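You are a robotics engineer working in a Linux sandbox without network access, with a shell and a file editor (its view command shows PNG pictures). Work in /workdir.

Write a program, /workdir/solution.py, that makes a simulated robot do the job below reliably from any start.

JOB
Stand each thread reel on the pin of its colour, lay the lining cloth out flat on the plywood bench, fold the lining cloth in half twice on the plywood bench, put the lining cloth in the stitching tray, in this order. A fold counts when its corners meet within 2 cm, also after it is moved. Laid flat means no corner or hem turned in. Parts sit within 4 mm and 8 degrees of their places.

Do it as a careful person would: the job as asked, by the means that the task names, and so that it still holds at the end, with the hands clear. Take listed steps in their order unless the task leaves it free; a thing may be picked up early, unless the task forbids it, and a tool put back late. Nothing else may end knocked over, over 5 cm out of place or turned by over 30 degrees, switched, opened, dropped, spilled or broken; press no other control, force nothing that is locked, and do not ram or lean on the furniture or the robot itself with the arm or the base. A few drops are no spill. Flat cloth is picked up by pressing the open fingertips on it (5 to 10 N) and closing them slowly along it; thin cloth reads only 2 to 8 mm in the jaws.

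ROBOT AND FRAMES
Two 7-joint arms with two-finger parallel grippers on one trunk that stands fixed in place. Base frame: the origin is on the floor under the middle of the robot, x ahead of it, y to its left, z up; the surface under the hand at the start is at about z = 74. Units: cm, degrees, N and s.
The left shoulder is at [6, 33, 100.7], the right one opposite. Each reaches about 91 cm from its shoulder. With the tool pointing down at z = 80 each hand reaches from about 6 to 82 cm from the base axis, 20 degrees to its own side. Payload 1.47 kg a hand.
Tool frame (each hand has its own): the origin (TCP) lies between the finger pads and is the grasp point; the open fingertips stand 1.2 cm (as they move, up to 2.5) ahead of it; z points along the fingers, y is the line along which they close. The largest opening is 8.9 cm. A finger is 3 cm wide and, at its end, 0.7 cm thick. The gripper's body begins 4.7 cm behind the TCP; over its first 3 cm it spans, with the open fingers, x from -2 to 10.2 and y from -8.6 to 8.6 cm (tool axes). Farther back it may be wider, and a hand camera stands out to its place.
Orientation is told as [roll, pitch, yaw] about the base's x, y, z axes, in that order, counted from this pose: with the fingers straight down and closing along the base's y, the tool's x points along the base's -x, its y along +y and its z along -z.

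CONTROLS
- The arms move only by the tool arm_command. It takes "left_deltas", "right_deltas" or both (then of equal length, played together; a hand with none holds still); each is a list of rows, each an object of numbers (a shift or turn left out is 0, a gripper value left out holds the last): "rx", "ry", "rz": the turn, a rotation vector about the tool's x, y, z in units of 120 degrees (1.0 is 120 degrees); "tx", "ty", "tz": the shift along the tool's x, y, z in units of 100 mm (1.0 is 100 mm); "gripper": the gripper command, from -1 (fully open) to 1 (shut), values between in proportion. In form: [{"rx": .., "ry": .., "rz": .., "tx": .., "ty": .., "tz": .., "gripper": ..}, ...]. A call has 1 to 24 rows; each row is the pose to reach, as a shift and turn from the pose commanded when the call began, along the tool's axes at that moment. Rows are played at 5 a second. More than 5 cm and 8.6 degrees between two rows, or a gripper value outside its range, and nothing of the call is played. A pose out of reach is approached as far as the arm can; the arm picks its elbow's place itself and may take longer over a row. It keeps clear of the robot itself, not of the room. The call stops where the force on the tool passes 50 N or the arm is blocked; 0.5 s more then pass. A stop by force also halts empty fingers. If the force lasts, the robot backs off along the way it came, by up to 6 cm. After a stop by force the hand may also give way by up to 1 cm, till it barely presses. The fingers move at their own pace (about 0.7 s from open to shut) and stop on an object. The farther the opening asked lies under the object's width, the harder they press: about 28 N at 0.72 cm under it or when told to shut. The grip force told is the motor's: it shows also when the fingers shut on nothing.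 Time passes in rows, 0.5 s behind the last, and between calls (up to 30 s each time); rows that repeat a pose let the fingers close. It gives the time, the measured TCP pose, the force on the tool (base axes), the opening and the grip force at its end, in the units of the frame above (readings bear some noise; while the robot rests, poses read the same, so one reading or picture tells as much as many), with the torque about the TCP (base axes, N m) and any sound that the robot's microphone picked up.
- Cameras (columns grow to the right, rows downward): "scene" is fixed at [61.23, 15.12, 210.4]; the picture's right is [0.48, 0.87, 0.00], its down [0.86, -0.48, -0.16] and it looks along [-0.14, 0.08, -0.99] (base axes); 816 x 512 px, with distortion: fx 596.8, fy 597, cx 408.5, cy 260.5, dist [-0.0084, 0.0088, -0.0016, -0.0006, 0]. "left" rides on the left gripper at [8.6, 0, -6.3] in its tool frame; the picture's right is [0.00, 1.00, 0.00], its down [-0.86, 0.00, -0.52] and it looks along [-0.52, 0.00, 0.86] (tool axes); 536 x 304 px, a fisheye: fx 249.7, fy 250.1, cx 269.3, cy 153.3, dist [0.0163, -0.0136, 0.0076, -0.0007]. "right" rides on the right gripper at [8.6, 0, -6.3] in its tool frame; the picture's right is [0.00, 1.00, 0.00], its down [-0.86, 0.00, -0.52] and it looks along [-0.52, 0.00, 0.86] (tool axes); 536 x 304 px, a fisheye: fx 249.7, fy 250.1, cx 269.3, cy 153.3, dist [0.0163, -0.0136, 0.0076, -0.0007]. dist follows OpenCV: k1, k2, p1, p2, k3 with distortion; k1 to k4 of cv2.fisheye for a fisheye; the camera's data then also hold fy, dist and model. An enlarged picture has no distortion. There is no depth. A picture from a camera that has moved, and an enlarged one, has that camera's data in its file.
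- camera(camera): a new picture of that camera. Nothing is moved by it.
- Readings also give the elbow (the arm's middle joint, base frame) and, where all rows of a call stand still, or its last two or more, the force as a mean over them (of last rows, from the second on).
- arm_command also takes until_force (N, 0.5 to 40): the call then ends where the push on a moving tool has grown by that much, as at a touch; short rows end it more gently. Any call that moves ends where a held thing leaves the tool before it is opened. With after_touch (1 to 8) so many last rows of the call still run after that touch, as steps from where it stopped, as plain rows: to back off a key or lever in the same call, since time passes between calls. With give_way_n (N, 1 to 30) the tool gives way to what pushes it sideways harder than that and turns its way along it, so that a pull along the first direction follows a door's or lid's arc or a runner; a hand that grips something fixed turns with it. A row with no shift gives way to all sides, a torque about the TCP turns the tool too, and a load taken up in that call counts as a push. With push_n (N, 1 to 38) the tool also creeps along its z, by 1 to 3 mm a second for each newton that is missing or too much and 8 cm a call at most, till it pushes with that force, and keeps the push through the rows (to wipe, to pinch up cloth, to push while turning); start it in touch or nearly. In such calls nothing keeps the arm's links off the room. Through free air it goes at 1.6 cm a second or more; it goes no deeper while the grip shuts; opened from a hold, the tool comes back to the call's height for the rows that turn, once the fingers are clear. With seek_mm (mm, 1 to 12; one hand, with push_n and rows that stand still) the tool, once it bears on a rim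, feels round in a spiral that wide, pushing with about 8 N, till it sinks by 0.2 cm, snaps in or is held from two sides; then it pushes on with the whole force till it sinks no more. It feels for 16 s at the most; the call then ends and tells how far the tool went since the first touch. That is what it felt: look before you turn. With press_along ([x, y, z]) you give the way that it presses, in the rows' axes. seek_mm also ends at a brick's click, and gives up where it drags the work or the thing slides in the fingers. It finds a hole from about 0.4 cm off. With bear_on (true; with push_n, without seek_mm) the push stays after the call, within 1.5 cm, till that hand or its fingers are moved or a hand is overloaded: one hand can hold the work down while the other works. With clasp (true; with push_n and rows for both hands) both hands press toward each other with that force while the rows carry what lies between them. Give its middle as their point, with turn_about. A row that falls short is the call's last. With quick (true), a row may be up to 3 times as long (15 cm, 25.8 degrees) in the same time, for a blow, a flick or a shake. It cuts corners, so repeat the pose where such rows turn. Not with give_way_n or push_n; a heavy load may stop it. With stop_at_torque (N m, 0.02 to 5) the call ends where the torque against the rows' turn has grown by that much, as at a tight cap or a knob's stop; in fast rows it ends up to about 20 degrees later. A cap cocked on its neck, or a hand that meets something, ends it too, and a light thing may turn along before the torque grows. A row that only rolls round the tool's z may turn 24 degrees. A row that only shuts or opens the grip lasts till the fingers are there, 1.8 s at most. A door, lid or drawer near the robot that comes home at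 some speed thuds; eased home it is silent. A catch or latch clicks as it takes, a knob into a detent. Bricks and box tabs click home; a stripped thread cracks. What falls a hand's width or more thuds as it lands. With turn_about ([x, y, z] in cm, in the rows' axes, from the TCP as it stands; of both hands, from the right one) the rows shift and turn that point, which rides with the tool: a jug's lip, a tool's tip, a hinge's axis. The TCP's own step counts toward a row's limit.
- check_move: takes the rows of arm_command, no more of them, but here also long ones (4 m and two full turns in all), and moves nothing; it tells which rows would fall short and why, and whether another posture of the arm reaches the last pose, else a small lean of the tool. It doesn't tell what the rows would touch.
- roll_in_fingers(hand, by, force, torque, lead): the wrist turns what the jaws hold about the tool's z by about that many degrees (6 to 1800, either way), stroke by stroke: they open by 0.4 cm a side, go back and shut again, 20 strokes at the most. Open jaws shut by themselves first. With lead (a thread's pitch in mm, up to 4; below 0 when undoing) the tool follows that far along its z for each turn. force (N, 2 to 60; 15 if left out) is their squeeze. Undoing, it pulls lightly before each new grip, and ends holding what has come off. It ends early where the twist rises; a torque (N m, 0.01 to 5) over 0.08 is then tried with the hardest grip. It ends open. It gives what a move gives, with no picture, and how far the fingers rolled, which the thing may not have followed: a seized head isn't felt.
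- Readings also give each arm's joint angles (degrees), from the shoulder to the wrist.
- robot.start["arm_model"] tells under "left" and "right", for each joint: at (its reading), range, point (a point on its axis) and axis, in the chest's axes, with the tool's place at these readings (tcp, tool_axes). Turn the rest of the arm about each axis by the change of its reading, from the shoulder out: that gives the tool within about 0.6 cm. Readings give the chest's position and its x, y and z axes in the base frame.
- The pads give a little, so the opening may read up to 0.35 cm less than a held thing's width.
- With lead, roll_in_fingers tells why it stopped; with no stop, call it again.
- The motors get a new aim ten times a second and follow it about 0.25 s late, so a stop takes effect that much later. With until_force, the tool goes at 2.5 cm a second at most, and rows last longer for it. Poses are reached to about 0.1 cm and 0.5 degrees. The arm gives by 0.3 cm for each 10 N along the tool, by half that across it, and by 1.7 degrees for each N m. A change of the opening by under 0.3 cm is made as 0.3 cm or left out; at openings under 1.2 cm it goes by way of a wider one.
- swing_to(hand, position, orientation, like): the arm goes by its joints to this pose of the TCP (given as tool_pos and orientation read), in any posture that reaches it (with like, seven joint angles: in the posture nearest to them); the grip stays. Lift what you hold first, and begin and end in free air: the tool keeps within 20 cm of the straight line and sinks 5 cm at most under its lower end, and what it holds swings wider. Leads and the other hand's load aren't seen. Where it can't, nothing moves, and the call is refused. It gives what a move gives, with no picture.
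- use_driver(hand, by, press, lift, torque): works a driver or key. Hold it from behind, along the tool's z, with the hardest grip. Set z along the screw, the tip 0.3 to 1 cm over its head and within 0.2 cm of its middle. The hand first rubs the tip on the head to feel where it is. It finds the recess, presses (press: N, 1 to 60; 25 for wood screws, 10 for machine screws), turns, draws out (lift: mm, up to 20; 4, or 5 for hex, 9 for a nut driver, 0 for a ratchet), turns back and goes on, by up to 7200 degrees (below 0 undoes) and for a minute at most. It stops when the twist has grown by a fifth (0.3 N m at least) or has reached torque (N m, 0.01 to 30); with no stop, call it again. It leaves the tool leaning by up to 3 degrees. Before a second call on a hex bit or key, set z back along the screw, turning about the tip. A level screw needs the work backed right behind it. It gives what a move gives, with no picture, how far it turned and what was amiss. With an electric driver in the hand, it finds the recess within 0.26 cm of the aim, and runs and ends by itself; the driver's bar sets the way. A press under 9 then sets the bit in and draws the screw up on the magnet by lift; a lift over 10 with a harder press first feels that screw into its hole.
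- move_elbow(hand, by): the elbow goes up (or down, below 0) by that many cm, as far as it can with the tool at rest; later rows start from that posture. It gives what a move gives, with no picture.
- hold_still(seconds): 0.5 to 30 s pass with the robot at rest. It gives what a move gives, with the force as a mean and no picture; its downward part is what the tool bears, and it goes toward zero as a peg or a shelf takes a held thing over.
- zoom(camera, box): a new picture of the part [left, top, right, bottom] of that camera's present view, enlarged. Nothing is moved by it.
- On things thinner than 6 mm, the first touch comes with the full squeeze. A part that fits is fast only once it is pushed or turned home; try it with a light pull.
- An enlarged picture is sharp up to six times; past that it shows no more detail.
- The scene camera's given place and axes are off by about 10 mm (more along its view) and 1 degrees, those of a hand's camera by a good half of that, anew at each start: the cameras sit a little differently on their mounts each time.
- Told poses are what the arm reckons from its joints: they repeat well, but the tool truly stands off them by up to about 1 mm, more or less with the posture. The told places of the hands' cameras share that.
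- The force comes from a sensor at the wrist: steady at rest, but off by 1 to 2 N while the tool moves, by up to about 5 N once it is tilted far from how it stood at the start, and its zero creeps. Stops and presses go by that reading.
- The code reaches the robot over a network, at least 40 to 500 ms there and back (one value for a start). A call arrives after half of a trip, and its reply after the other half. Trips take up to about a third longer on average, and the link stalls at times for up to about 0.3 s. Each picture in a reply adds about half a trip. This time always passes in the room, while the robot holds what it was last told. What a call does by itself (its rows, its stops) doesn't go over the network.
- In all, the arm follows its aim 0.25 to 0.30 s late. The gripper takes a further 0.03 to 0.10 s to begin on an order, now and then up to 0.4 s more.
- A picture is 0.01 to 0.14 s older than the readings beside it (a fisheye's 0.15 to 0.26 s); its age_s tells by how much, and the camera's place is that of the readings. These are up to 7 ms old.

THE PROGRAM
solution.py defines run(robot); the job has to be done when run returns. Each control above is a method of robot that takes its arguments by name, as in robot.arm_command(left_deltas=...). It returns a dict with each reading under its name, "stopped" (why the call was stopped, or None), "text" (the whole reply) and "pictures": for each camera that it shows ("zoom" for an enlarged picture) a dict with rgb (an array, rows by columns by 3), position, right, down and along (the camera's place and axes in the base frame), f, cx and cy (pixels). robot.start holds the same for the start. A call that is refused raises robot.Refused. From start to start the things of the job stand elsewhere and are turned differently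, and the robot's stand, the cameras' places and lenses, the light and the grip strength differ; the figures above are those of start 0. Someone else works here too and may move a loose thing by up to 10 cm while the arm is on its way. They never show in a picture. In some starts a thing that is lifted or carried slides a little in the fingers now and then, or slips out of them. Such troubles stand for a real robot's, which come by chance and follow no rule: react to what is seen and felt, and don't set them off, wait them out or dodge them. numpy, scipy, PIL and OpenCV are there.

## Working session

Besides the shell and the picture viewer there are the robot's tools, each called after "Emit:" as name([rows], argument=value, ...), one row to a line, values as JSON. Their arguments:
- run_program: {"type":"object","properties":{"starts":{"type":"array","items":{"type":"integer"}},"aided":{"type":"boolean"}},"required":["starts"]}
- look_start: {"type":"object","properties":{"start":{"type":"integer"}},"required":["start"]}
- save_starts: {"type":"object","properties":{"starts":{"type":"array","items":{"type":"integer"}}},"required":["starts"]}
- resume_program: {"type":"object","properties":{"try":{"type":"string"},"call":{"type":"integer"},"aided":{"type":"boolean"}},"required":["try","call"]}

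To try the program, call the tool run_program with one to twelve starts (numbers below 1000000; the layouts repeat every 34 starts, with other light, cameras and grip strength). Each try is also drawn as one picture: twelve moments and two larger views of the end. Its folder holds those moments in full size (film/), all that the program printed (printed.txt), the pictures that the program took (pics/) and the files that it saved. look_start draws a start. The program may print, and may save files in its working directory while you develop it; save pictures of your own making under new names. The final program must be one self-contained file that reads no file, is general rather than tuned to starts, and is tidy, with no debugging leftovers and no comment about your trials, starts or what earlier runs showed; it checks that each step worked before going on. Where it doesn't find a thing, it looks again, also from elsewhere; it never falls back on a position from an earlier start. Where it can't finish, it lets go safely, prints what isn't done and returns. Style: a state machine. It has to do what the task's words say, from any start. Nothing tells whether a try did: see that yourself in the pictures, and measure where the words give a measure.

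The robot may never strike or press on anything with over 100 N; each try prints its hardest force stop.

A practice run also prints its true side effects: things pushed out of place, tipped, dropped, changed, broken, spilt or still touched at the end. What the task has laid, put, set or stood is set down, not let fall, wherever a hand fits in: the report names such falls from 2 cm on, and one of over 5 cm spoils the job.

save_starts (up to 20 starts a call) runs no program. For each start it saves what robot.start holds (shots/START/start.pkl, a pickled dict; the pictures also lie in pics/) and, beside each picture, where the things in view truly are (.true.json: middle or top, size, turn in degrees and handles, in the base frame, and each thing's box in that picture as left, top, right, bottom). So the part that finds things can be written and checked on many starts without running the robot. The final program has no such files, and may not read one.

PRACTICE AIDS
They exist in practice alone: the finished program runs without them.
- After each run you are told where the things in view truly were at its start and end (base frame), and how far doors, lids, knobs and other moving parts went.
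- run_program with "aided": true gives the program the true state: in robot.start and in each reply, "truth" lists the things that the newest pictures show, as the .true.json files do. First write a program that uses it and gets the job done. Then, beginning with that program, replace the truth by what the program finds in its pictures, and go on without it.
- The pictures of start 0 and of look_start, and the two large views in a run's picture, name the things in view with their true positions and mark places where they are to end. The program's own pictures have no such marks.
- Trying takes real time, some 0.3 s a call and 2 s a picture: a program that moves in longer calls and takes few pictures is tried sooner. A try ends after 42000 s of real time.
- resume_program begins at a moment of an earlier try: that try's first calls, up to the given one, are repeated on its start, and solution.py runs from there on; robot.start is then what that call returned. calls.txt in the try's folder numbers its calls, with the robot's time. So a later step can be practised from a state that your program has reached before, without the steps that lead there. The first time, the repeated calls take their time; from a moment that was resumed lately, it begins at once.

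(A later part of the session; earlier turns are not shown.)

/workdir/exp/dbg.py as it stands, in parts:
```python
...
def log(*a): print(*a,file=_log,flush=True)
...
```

View /workdir/tmp/a.png

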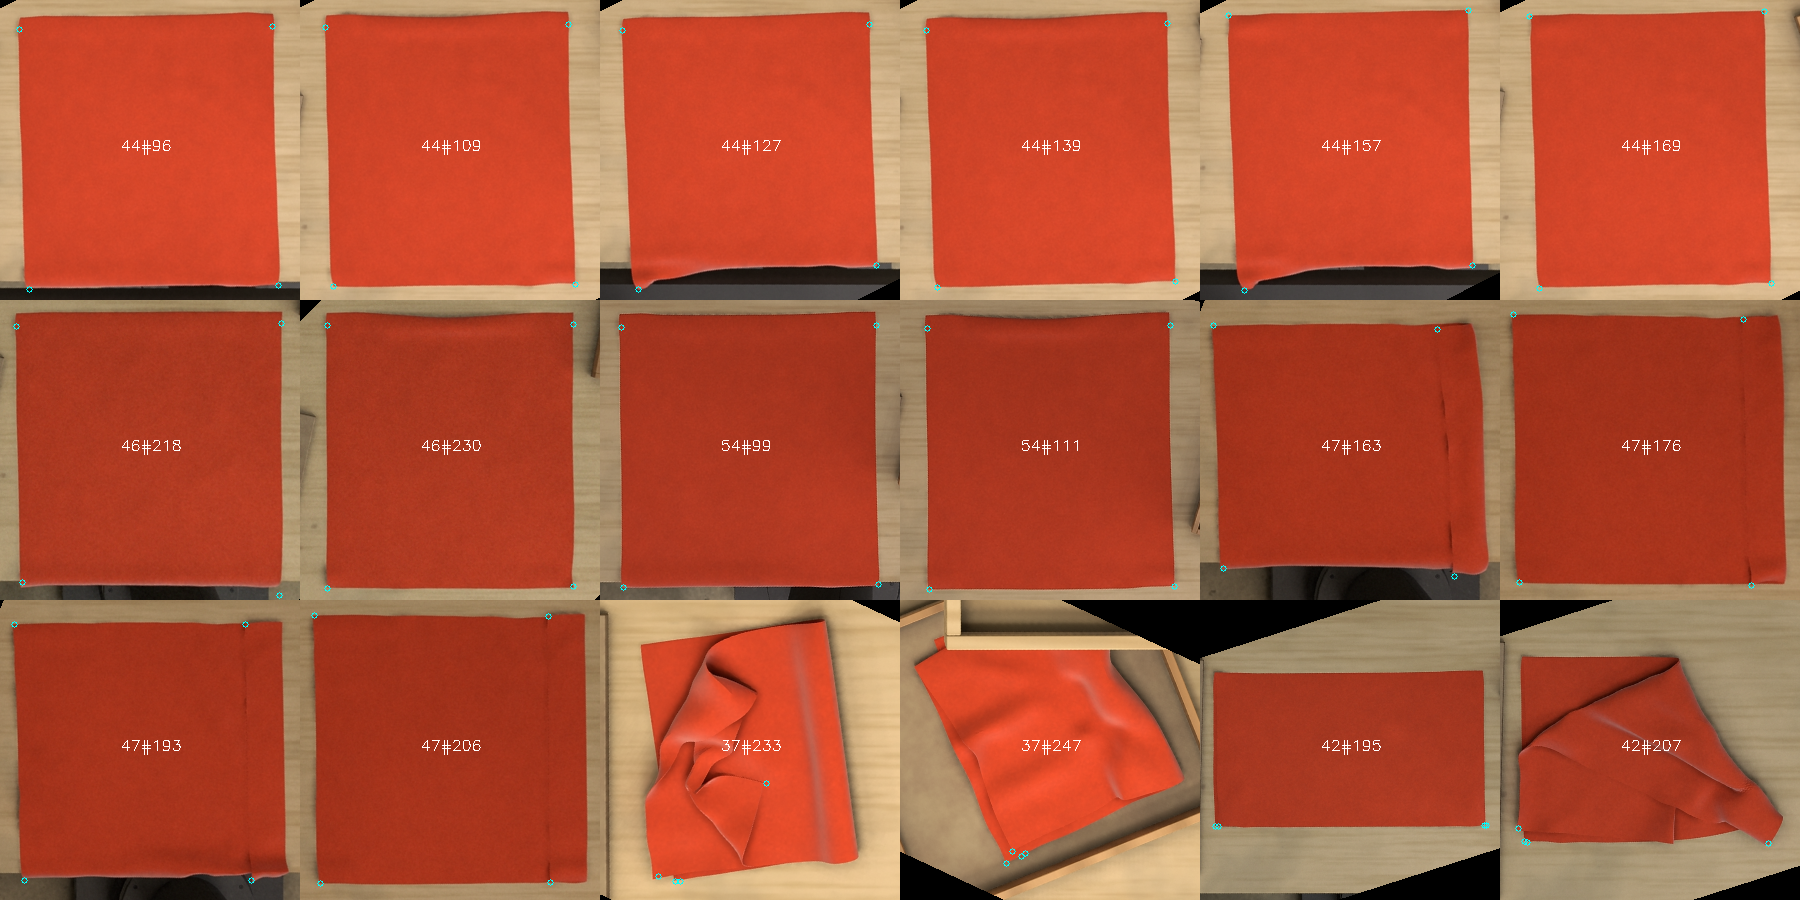

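```bash
cd /workdir; cat > dev/folds.py <<'E'
import sys,re,glob,numpy as np,itertools
def spread(C,n):
    D=np.linalg.norm(C[:,None,:]-C[None],axis=2)
    return min(max(D[0,1],D[2,3]),max(D[0,3],D[1,2])) if n=='F1' else D.max()
for run in sys.argv[1].split(','):
  for d in sorted(glob.glob(f'/workdir/runs/{run}_start*'),key=lambda d:int(d.split('start')[-1])):
    kind=None;o=[]
    for l in open(d+'/log.txt'):
        if l.startswith('STATE') and 'look' not in l and 'recover' not in l:
            kind={'fold_hanging':'F1','fold_over':'F2','drag_to_tray':'D'}.get(l.split()[1]); ev=[]
        if kind and l.startswith('  PINCH'):
            m=re.search(r'PINCH (\w).* in (\S+) .* lean \[(.*?)\] -> w (\S+)',l); ev.append(f'w{m[4]}' if kind=='F1' else f'{m[1]} in{m[2]} l{np.linalg.norm(np.array(m[3].split(),float)):.0f} w{m[4]}')
        if kind and l.startswith('  TRAIL'): ev.append('d'+l.split()[4]+'/'+l.split()[6])
        if kind and l.startswith('SETBACK'): ev.append('!'+l[8:28])
        if kind and l.startswith('  LOOK'):
            m=re.search(r'#(\d+) area (\d+) .*uneven (\S+) folds (\S+) stuck \d+ (.*)',l); t=eval(m[5])
            o.append(f"{kind}#{m[1]} {' '.join(ev)} {m[2]} u{m[3]} S{spread(np.array(t[1]),kind) if t else -1:.1f}"); kind=None
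    if o: print(d.split('start')[-1],' | '.join(o))
E
python dev/folds.py 035; cd dev; python lk.py 035 46#305 46#317 46#332 54#214 54#226 54#240 60#223 60#235 60#250 65#256 65#268 65#282 77#197 77#209 77#223 93#182 93#194 93#208 42#361 42#373 37#221 size=300
```

```text
37 F1#221 w0.21 w0.21 d8/37 819 u0.4 S0.4 | F2#233 l in99 l0 w0.23 387 u0.8 S13.1 | D#247 r in98 l0 w0.39 323 u2.6 S2.1
42 F1#195 w0.19 w0.19 d0/32 818 u0.3 S0.4 | F2#207 l in91 l0 w0.19 519 u11.1 S29.2 | F1#361 w0.19 w0.41 d0/32 815 u1.6 S1.3 | F2#373 l in92 l0 w0.41 404 u0.6 S1.9
46 F1#305 w0.2 w0.2 d0/32 819 u0.3 S1.0 | F2#317 l in90 l0 w0.29 389 u0.6 S12.8 | D#332 r in89 l0 w0.56 381 u0.5 S1.9
54 F1#214 w0.19 w0.19 d0/35 824 u0.3 S0.2 | F2#226 l in90 l0 w0.19 403 u0.6 S13.8 | D#240 r in93 l0 w1.41 400 u0.5 S1.9
60 F1#223 w0.21 w0.21 d0/30 823 u0.3 S0.6 | F2#235 l in91 l0 w0.23 396 u0.8 S12.6 | D#250 l in88 l7 w0.32 385 u1.0 S2.6
65 F1#256 w0.2 w0.2 d0/36 810 u0.6 S0.6 | F2#268 l in92 l7 w0.56 414 u0.2 S1.3 | D#282 r in90 l0 w1.21 364 u0.5 S1.2
77 F1#197 w0.19 w0.19 d0/31 810 u0.5 S0.8 | F2#209 l in90 l0 w0.65 415 u0.3 S1.8 | D#223 r in91 l0 w0.67 399 u0.4 S1.7
93 F1#182 w0.2 w0.2 d0/43 819 u0.7 S0.4 | F2#194 l in91 l0 w0.65 415 u0.3 S1.2 | D#208 r in91 l0 w0.65 406 u0.9 S3.7
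```

View /workdir/tmp/a.png

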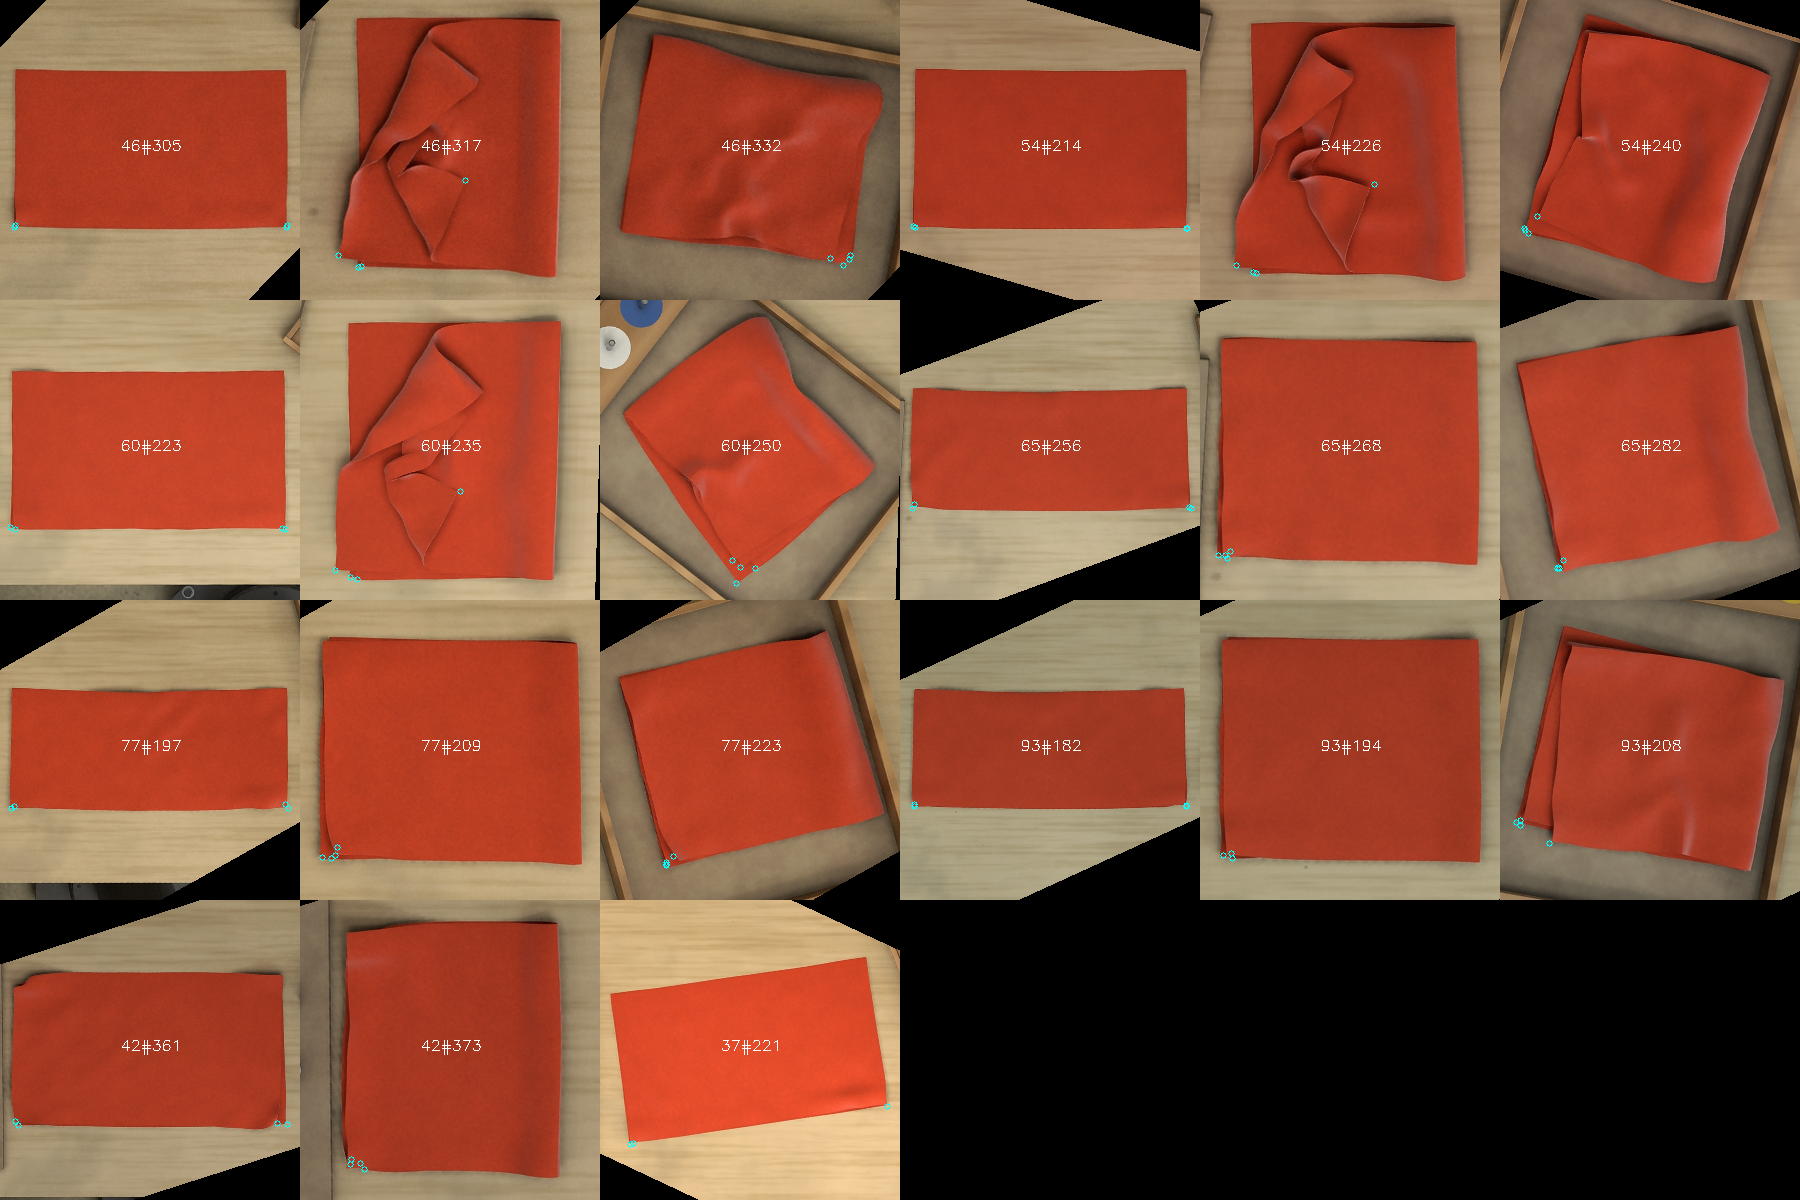

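```bash
cd /workdir; for r in 02{0,1,2,3,4,5,6,7,8,9} 03{0,1,2,3,5}; do echo -n "$r: "; cat runs/${r}_start*/log.txt 2>/dev/null | grep "PINCH" | grep -v "F 10" | sed -E 's/.*open ([0-9.]+) F ([0-9.]+).*w ([0-9.]+)/\1:\3/' | sort | tr '\n' ' ' | cut -c1-600; echo; done; grep -A14 "STATE fold_over" runs/035_start54/log.txt | cut -c1-200; grep -A14 "STATE fold_over" runs/035_start77/log.txt | cut -c1-200
```

```text
020: 
021: 5.9:0.23 5.9:0.23 

022: 5.9:0.23 5.9:0.57 

023: 6.3999999999999995:1.43 6.3999999999999995:1.51 

024: 5.9:0.24 5.9:0.4 

025: 5.9:1.2 

026: 7.3:0.6 

027: 8.0:0.73 

028: 8.0:0.73 

029: 7.3:0.39 

030: 5.9:0.6 

031: 5.9:0.73 

032: 5.9:0.45 5.9:0.65 5.9:0.67 8.0:0.64 8.0:0.76 8.0:1.48 

033: 5.9:0.23 5.9:0.25 5.9:0.38 8.0:0.56 8.0:1.43 

035: 5.9:0.19 5.9:0.19 5.9:0.23 5.9:0.23 5.9:0.29 5.9:0.41 5.9:0.56 5.9:0.65 5.9:0.65 8.0:0.27 8.0:0.32 8.0:0.39 8.0:0.56 8.0:0.65 8.0:0.67 8.0:1.21 8.0:1.41 

STATE fold_over
  #215 [486.2s real 1152 cpu 23] swing  L [47.92 -7.29 90.99] h0 l[-0.  1.] w3.46 F[ 0.6 -0.4  0.6] T[ 0.07 -0.09  0.01] dq 72 off 1.3
  #216 [487.3s real 1153 cpu 23] arm_c  L [47.96 -7.16 83.26] h1 l[0. 1.] w5.82 F[ 0.6 -0.4  0. ] T[ 0.08 -0.09  0.  ]
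      C 37.4,29.1,74.1 37.1,-8.7,74.1 37.2,-8.8,74.1 37.3,28.9,74.1 0.51 74.5
  #217 [490.1s real 1155 cpu 23] arm_c {'until_force': 15.0} L [48.04 -7.25 77.92] h0 l[0. 1.] w5.82 F[ 0.6 -0.5  0.5] T[ 0.08 -0.08  0.  ]
      C 37.4,29.1,74.1 37.1,-8.7,74.1 37.2,-8.8,74.1 37.3,28.9,74.1 0.51 74.5
  #218 [491.3s real 1157 cpu 23] arm_c  L [47.85 -7.31 76.22] h0 l[-0.  1.] w5.82 F[ 0.6 -0.6  0.6] T[ 0.09 -0.08  0.  ]
      C 37.4,29.1,74.1 37.1,-8.7,74.1 37.2,-8.8,74.1 37.3,28.9,74.1 0.51 74.5
  #219 [495.4s real 1180 cpu 23] arm_c  L [47.84 -4.46 76.68] h0 l[-0.  3.] w0.19 F[ 0.6 -0.7  0.9] T[ 0.09 -0.06  0.  ]
      C 37.3,28.4,74.1 41.0,-8.6,74.4 40.5,-8.7,74.1 37.2,28.1,74.1 0.49 76.9
  PINCH left spot [47.94 -4.27] in 90 ridge False open 5.9 F 20.0 h0 lean [0. 0.] -> w 0.19
  #220 [499.3s real 1206 cpu 23] arm_c  L [48.07 22.92 80.02] h-1 l[-0.  0.] w0.19 F[ 0.4 -0.7  0.3] T[ 0.1  -0.04  0.01]
      C 37.3,28.4,74.1 44.9,16.4,77.0 42.7,17.3,77.5 37.2,28.1,74.1 0.26 79.8
  #221 [501.3s real 1225 cpu 23] arm_c {'until_force': 15.0} L [48.01 25.18 77.07] h-1 l[ 0. -0.] w0.19 F[0.5 0.  1.8] T[ 0.09 -0.03 -0.01]
      C 37.4,28.4,74.1 46.5,19.4,77.5 40.2,20.4,76.0 37.3,28.1,74.1 0.25 77.5
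STATE fold_over
  #198 [468.4s real 1168 cpu 19] swing  L [ 45.44 -15.25  91.04] h0 l[-0.  1.] w3.53 F[ 0.2 -0.2  0.1] T[ 0.02 -0.04 -0.01] dq 70 off 1.2
  #199 [470.0s real 1169 cpu 19] arm_c  L [ 45.45 -15.12  83.15] h-0 l[0. 1.] w5.93 F[ 0.1 -0.1  0. ] T[-0.   -0.03 -0.02]
      C 36.4,26.7,74.1 36.6,26.3,74.1 37.0,-16.2,74.1 36.4,-16.7,74.1 0.51 74.9
  #200 [472.8s real 1171 cpu 19] arm_c {'until_force': 15.0} L [ 45.49 -15.13  77.96] h0 l[-0.  1.] w5.93 F[ 0.2  0.  -0.1] T[-0.01 -0.01 -0.01]
      C 36.4,26.7,74.1 36.6,26.3,74.1 37.0,-16.2,74.1 36.4,-16.7,74.1 0.51 74.9
  #201 [474.0s real 1173 cpu 19] arm_c  L [ 45.43 -15.12  76.21] h0 l[0. 1.] w5.93 F[ 0.  -0.1  0.1] T[ 0.01 -0.   -0.01]
      C 36.4,26.7,74.1 36.6,26.3,74.1 37.0,-16.2,74.1 36.4,-16.7,74.1 0.51 74.9
  #202 [477.7s real 1192 cpu 19] arm_c  L [ 45.4  -12.26  76.7 ] h0 l[0. 3.] w0.65 F[ 0.2 -0.1  0. ] T[ 0.   -0.03 -0.01]
      C 36.4,26.3,74.1 36.5,26.0,74.1 38.1,-16.0,74.1 38.0,-16.3,74.1 0.48 76.9
  PINCH left spot [ 45.42 -12.17] in 90 ridge False open 5.9 F 20.0 h0 lean [0. 0.] -> w 0.65
  #203 [482.2s real 1227 cpu 19] arm_c  L [45.42 20.68 79.86] h-1 l[-0.  0.] w0.65 F[ 0.1 -0.1 -0.1] T[ 0.02 -0.01 -0.01]
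      C 36.4,26.3,74.1 36.5,26.0,74.1 38.7,17.8,75.4 38.7,16.4,76.1 0.26 79.2
  #204 [484.2s real 1244 cpu 20] arm_c {'until_force': 15.0} L [45.36 22.91 77.08] h-2 l[-0.  0.] w0.65 F[ 0.2 -0.2  0.4] T[-0.01 -0.02 -0.02]
      C 36.3,26.3,74.2 36.5,26.0,74.1 37.9,20.0,74.5 37.3,19.8,74.7 0.25 76.8
```

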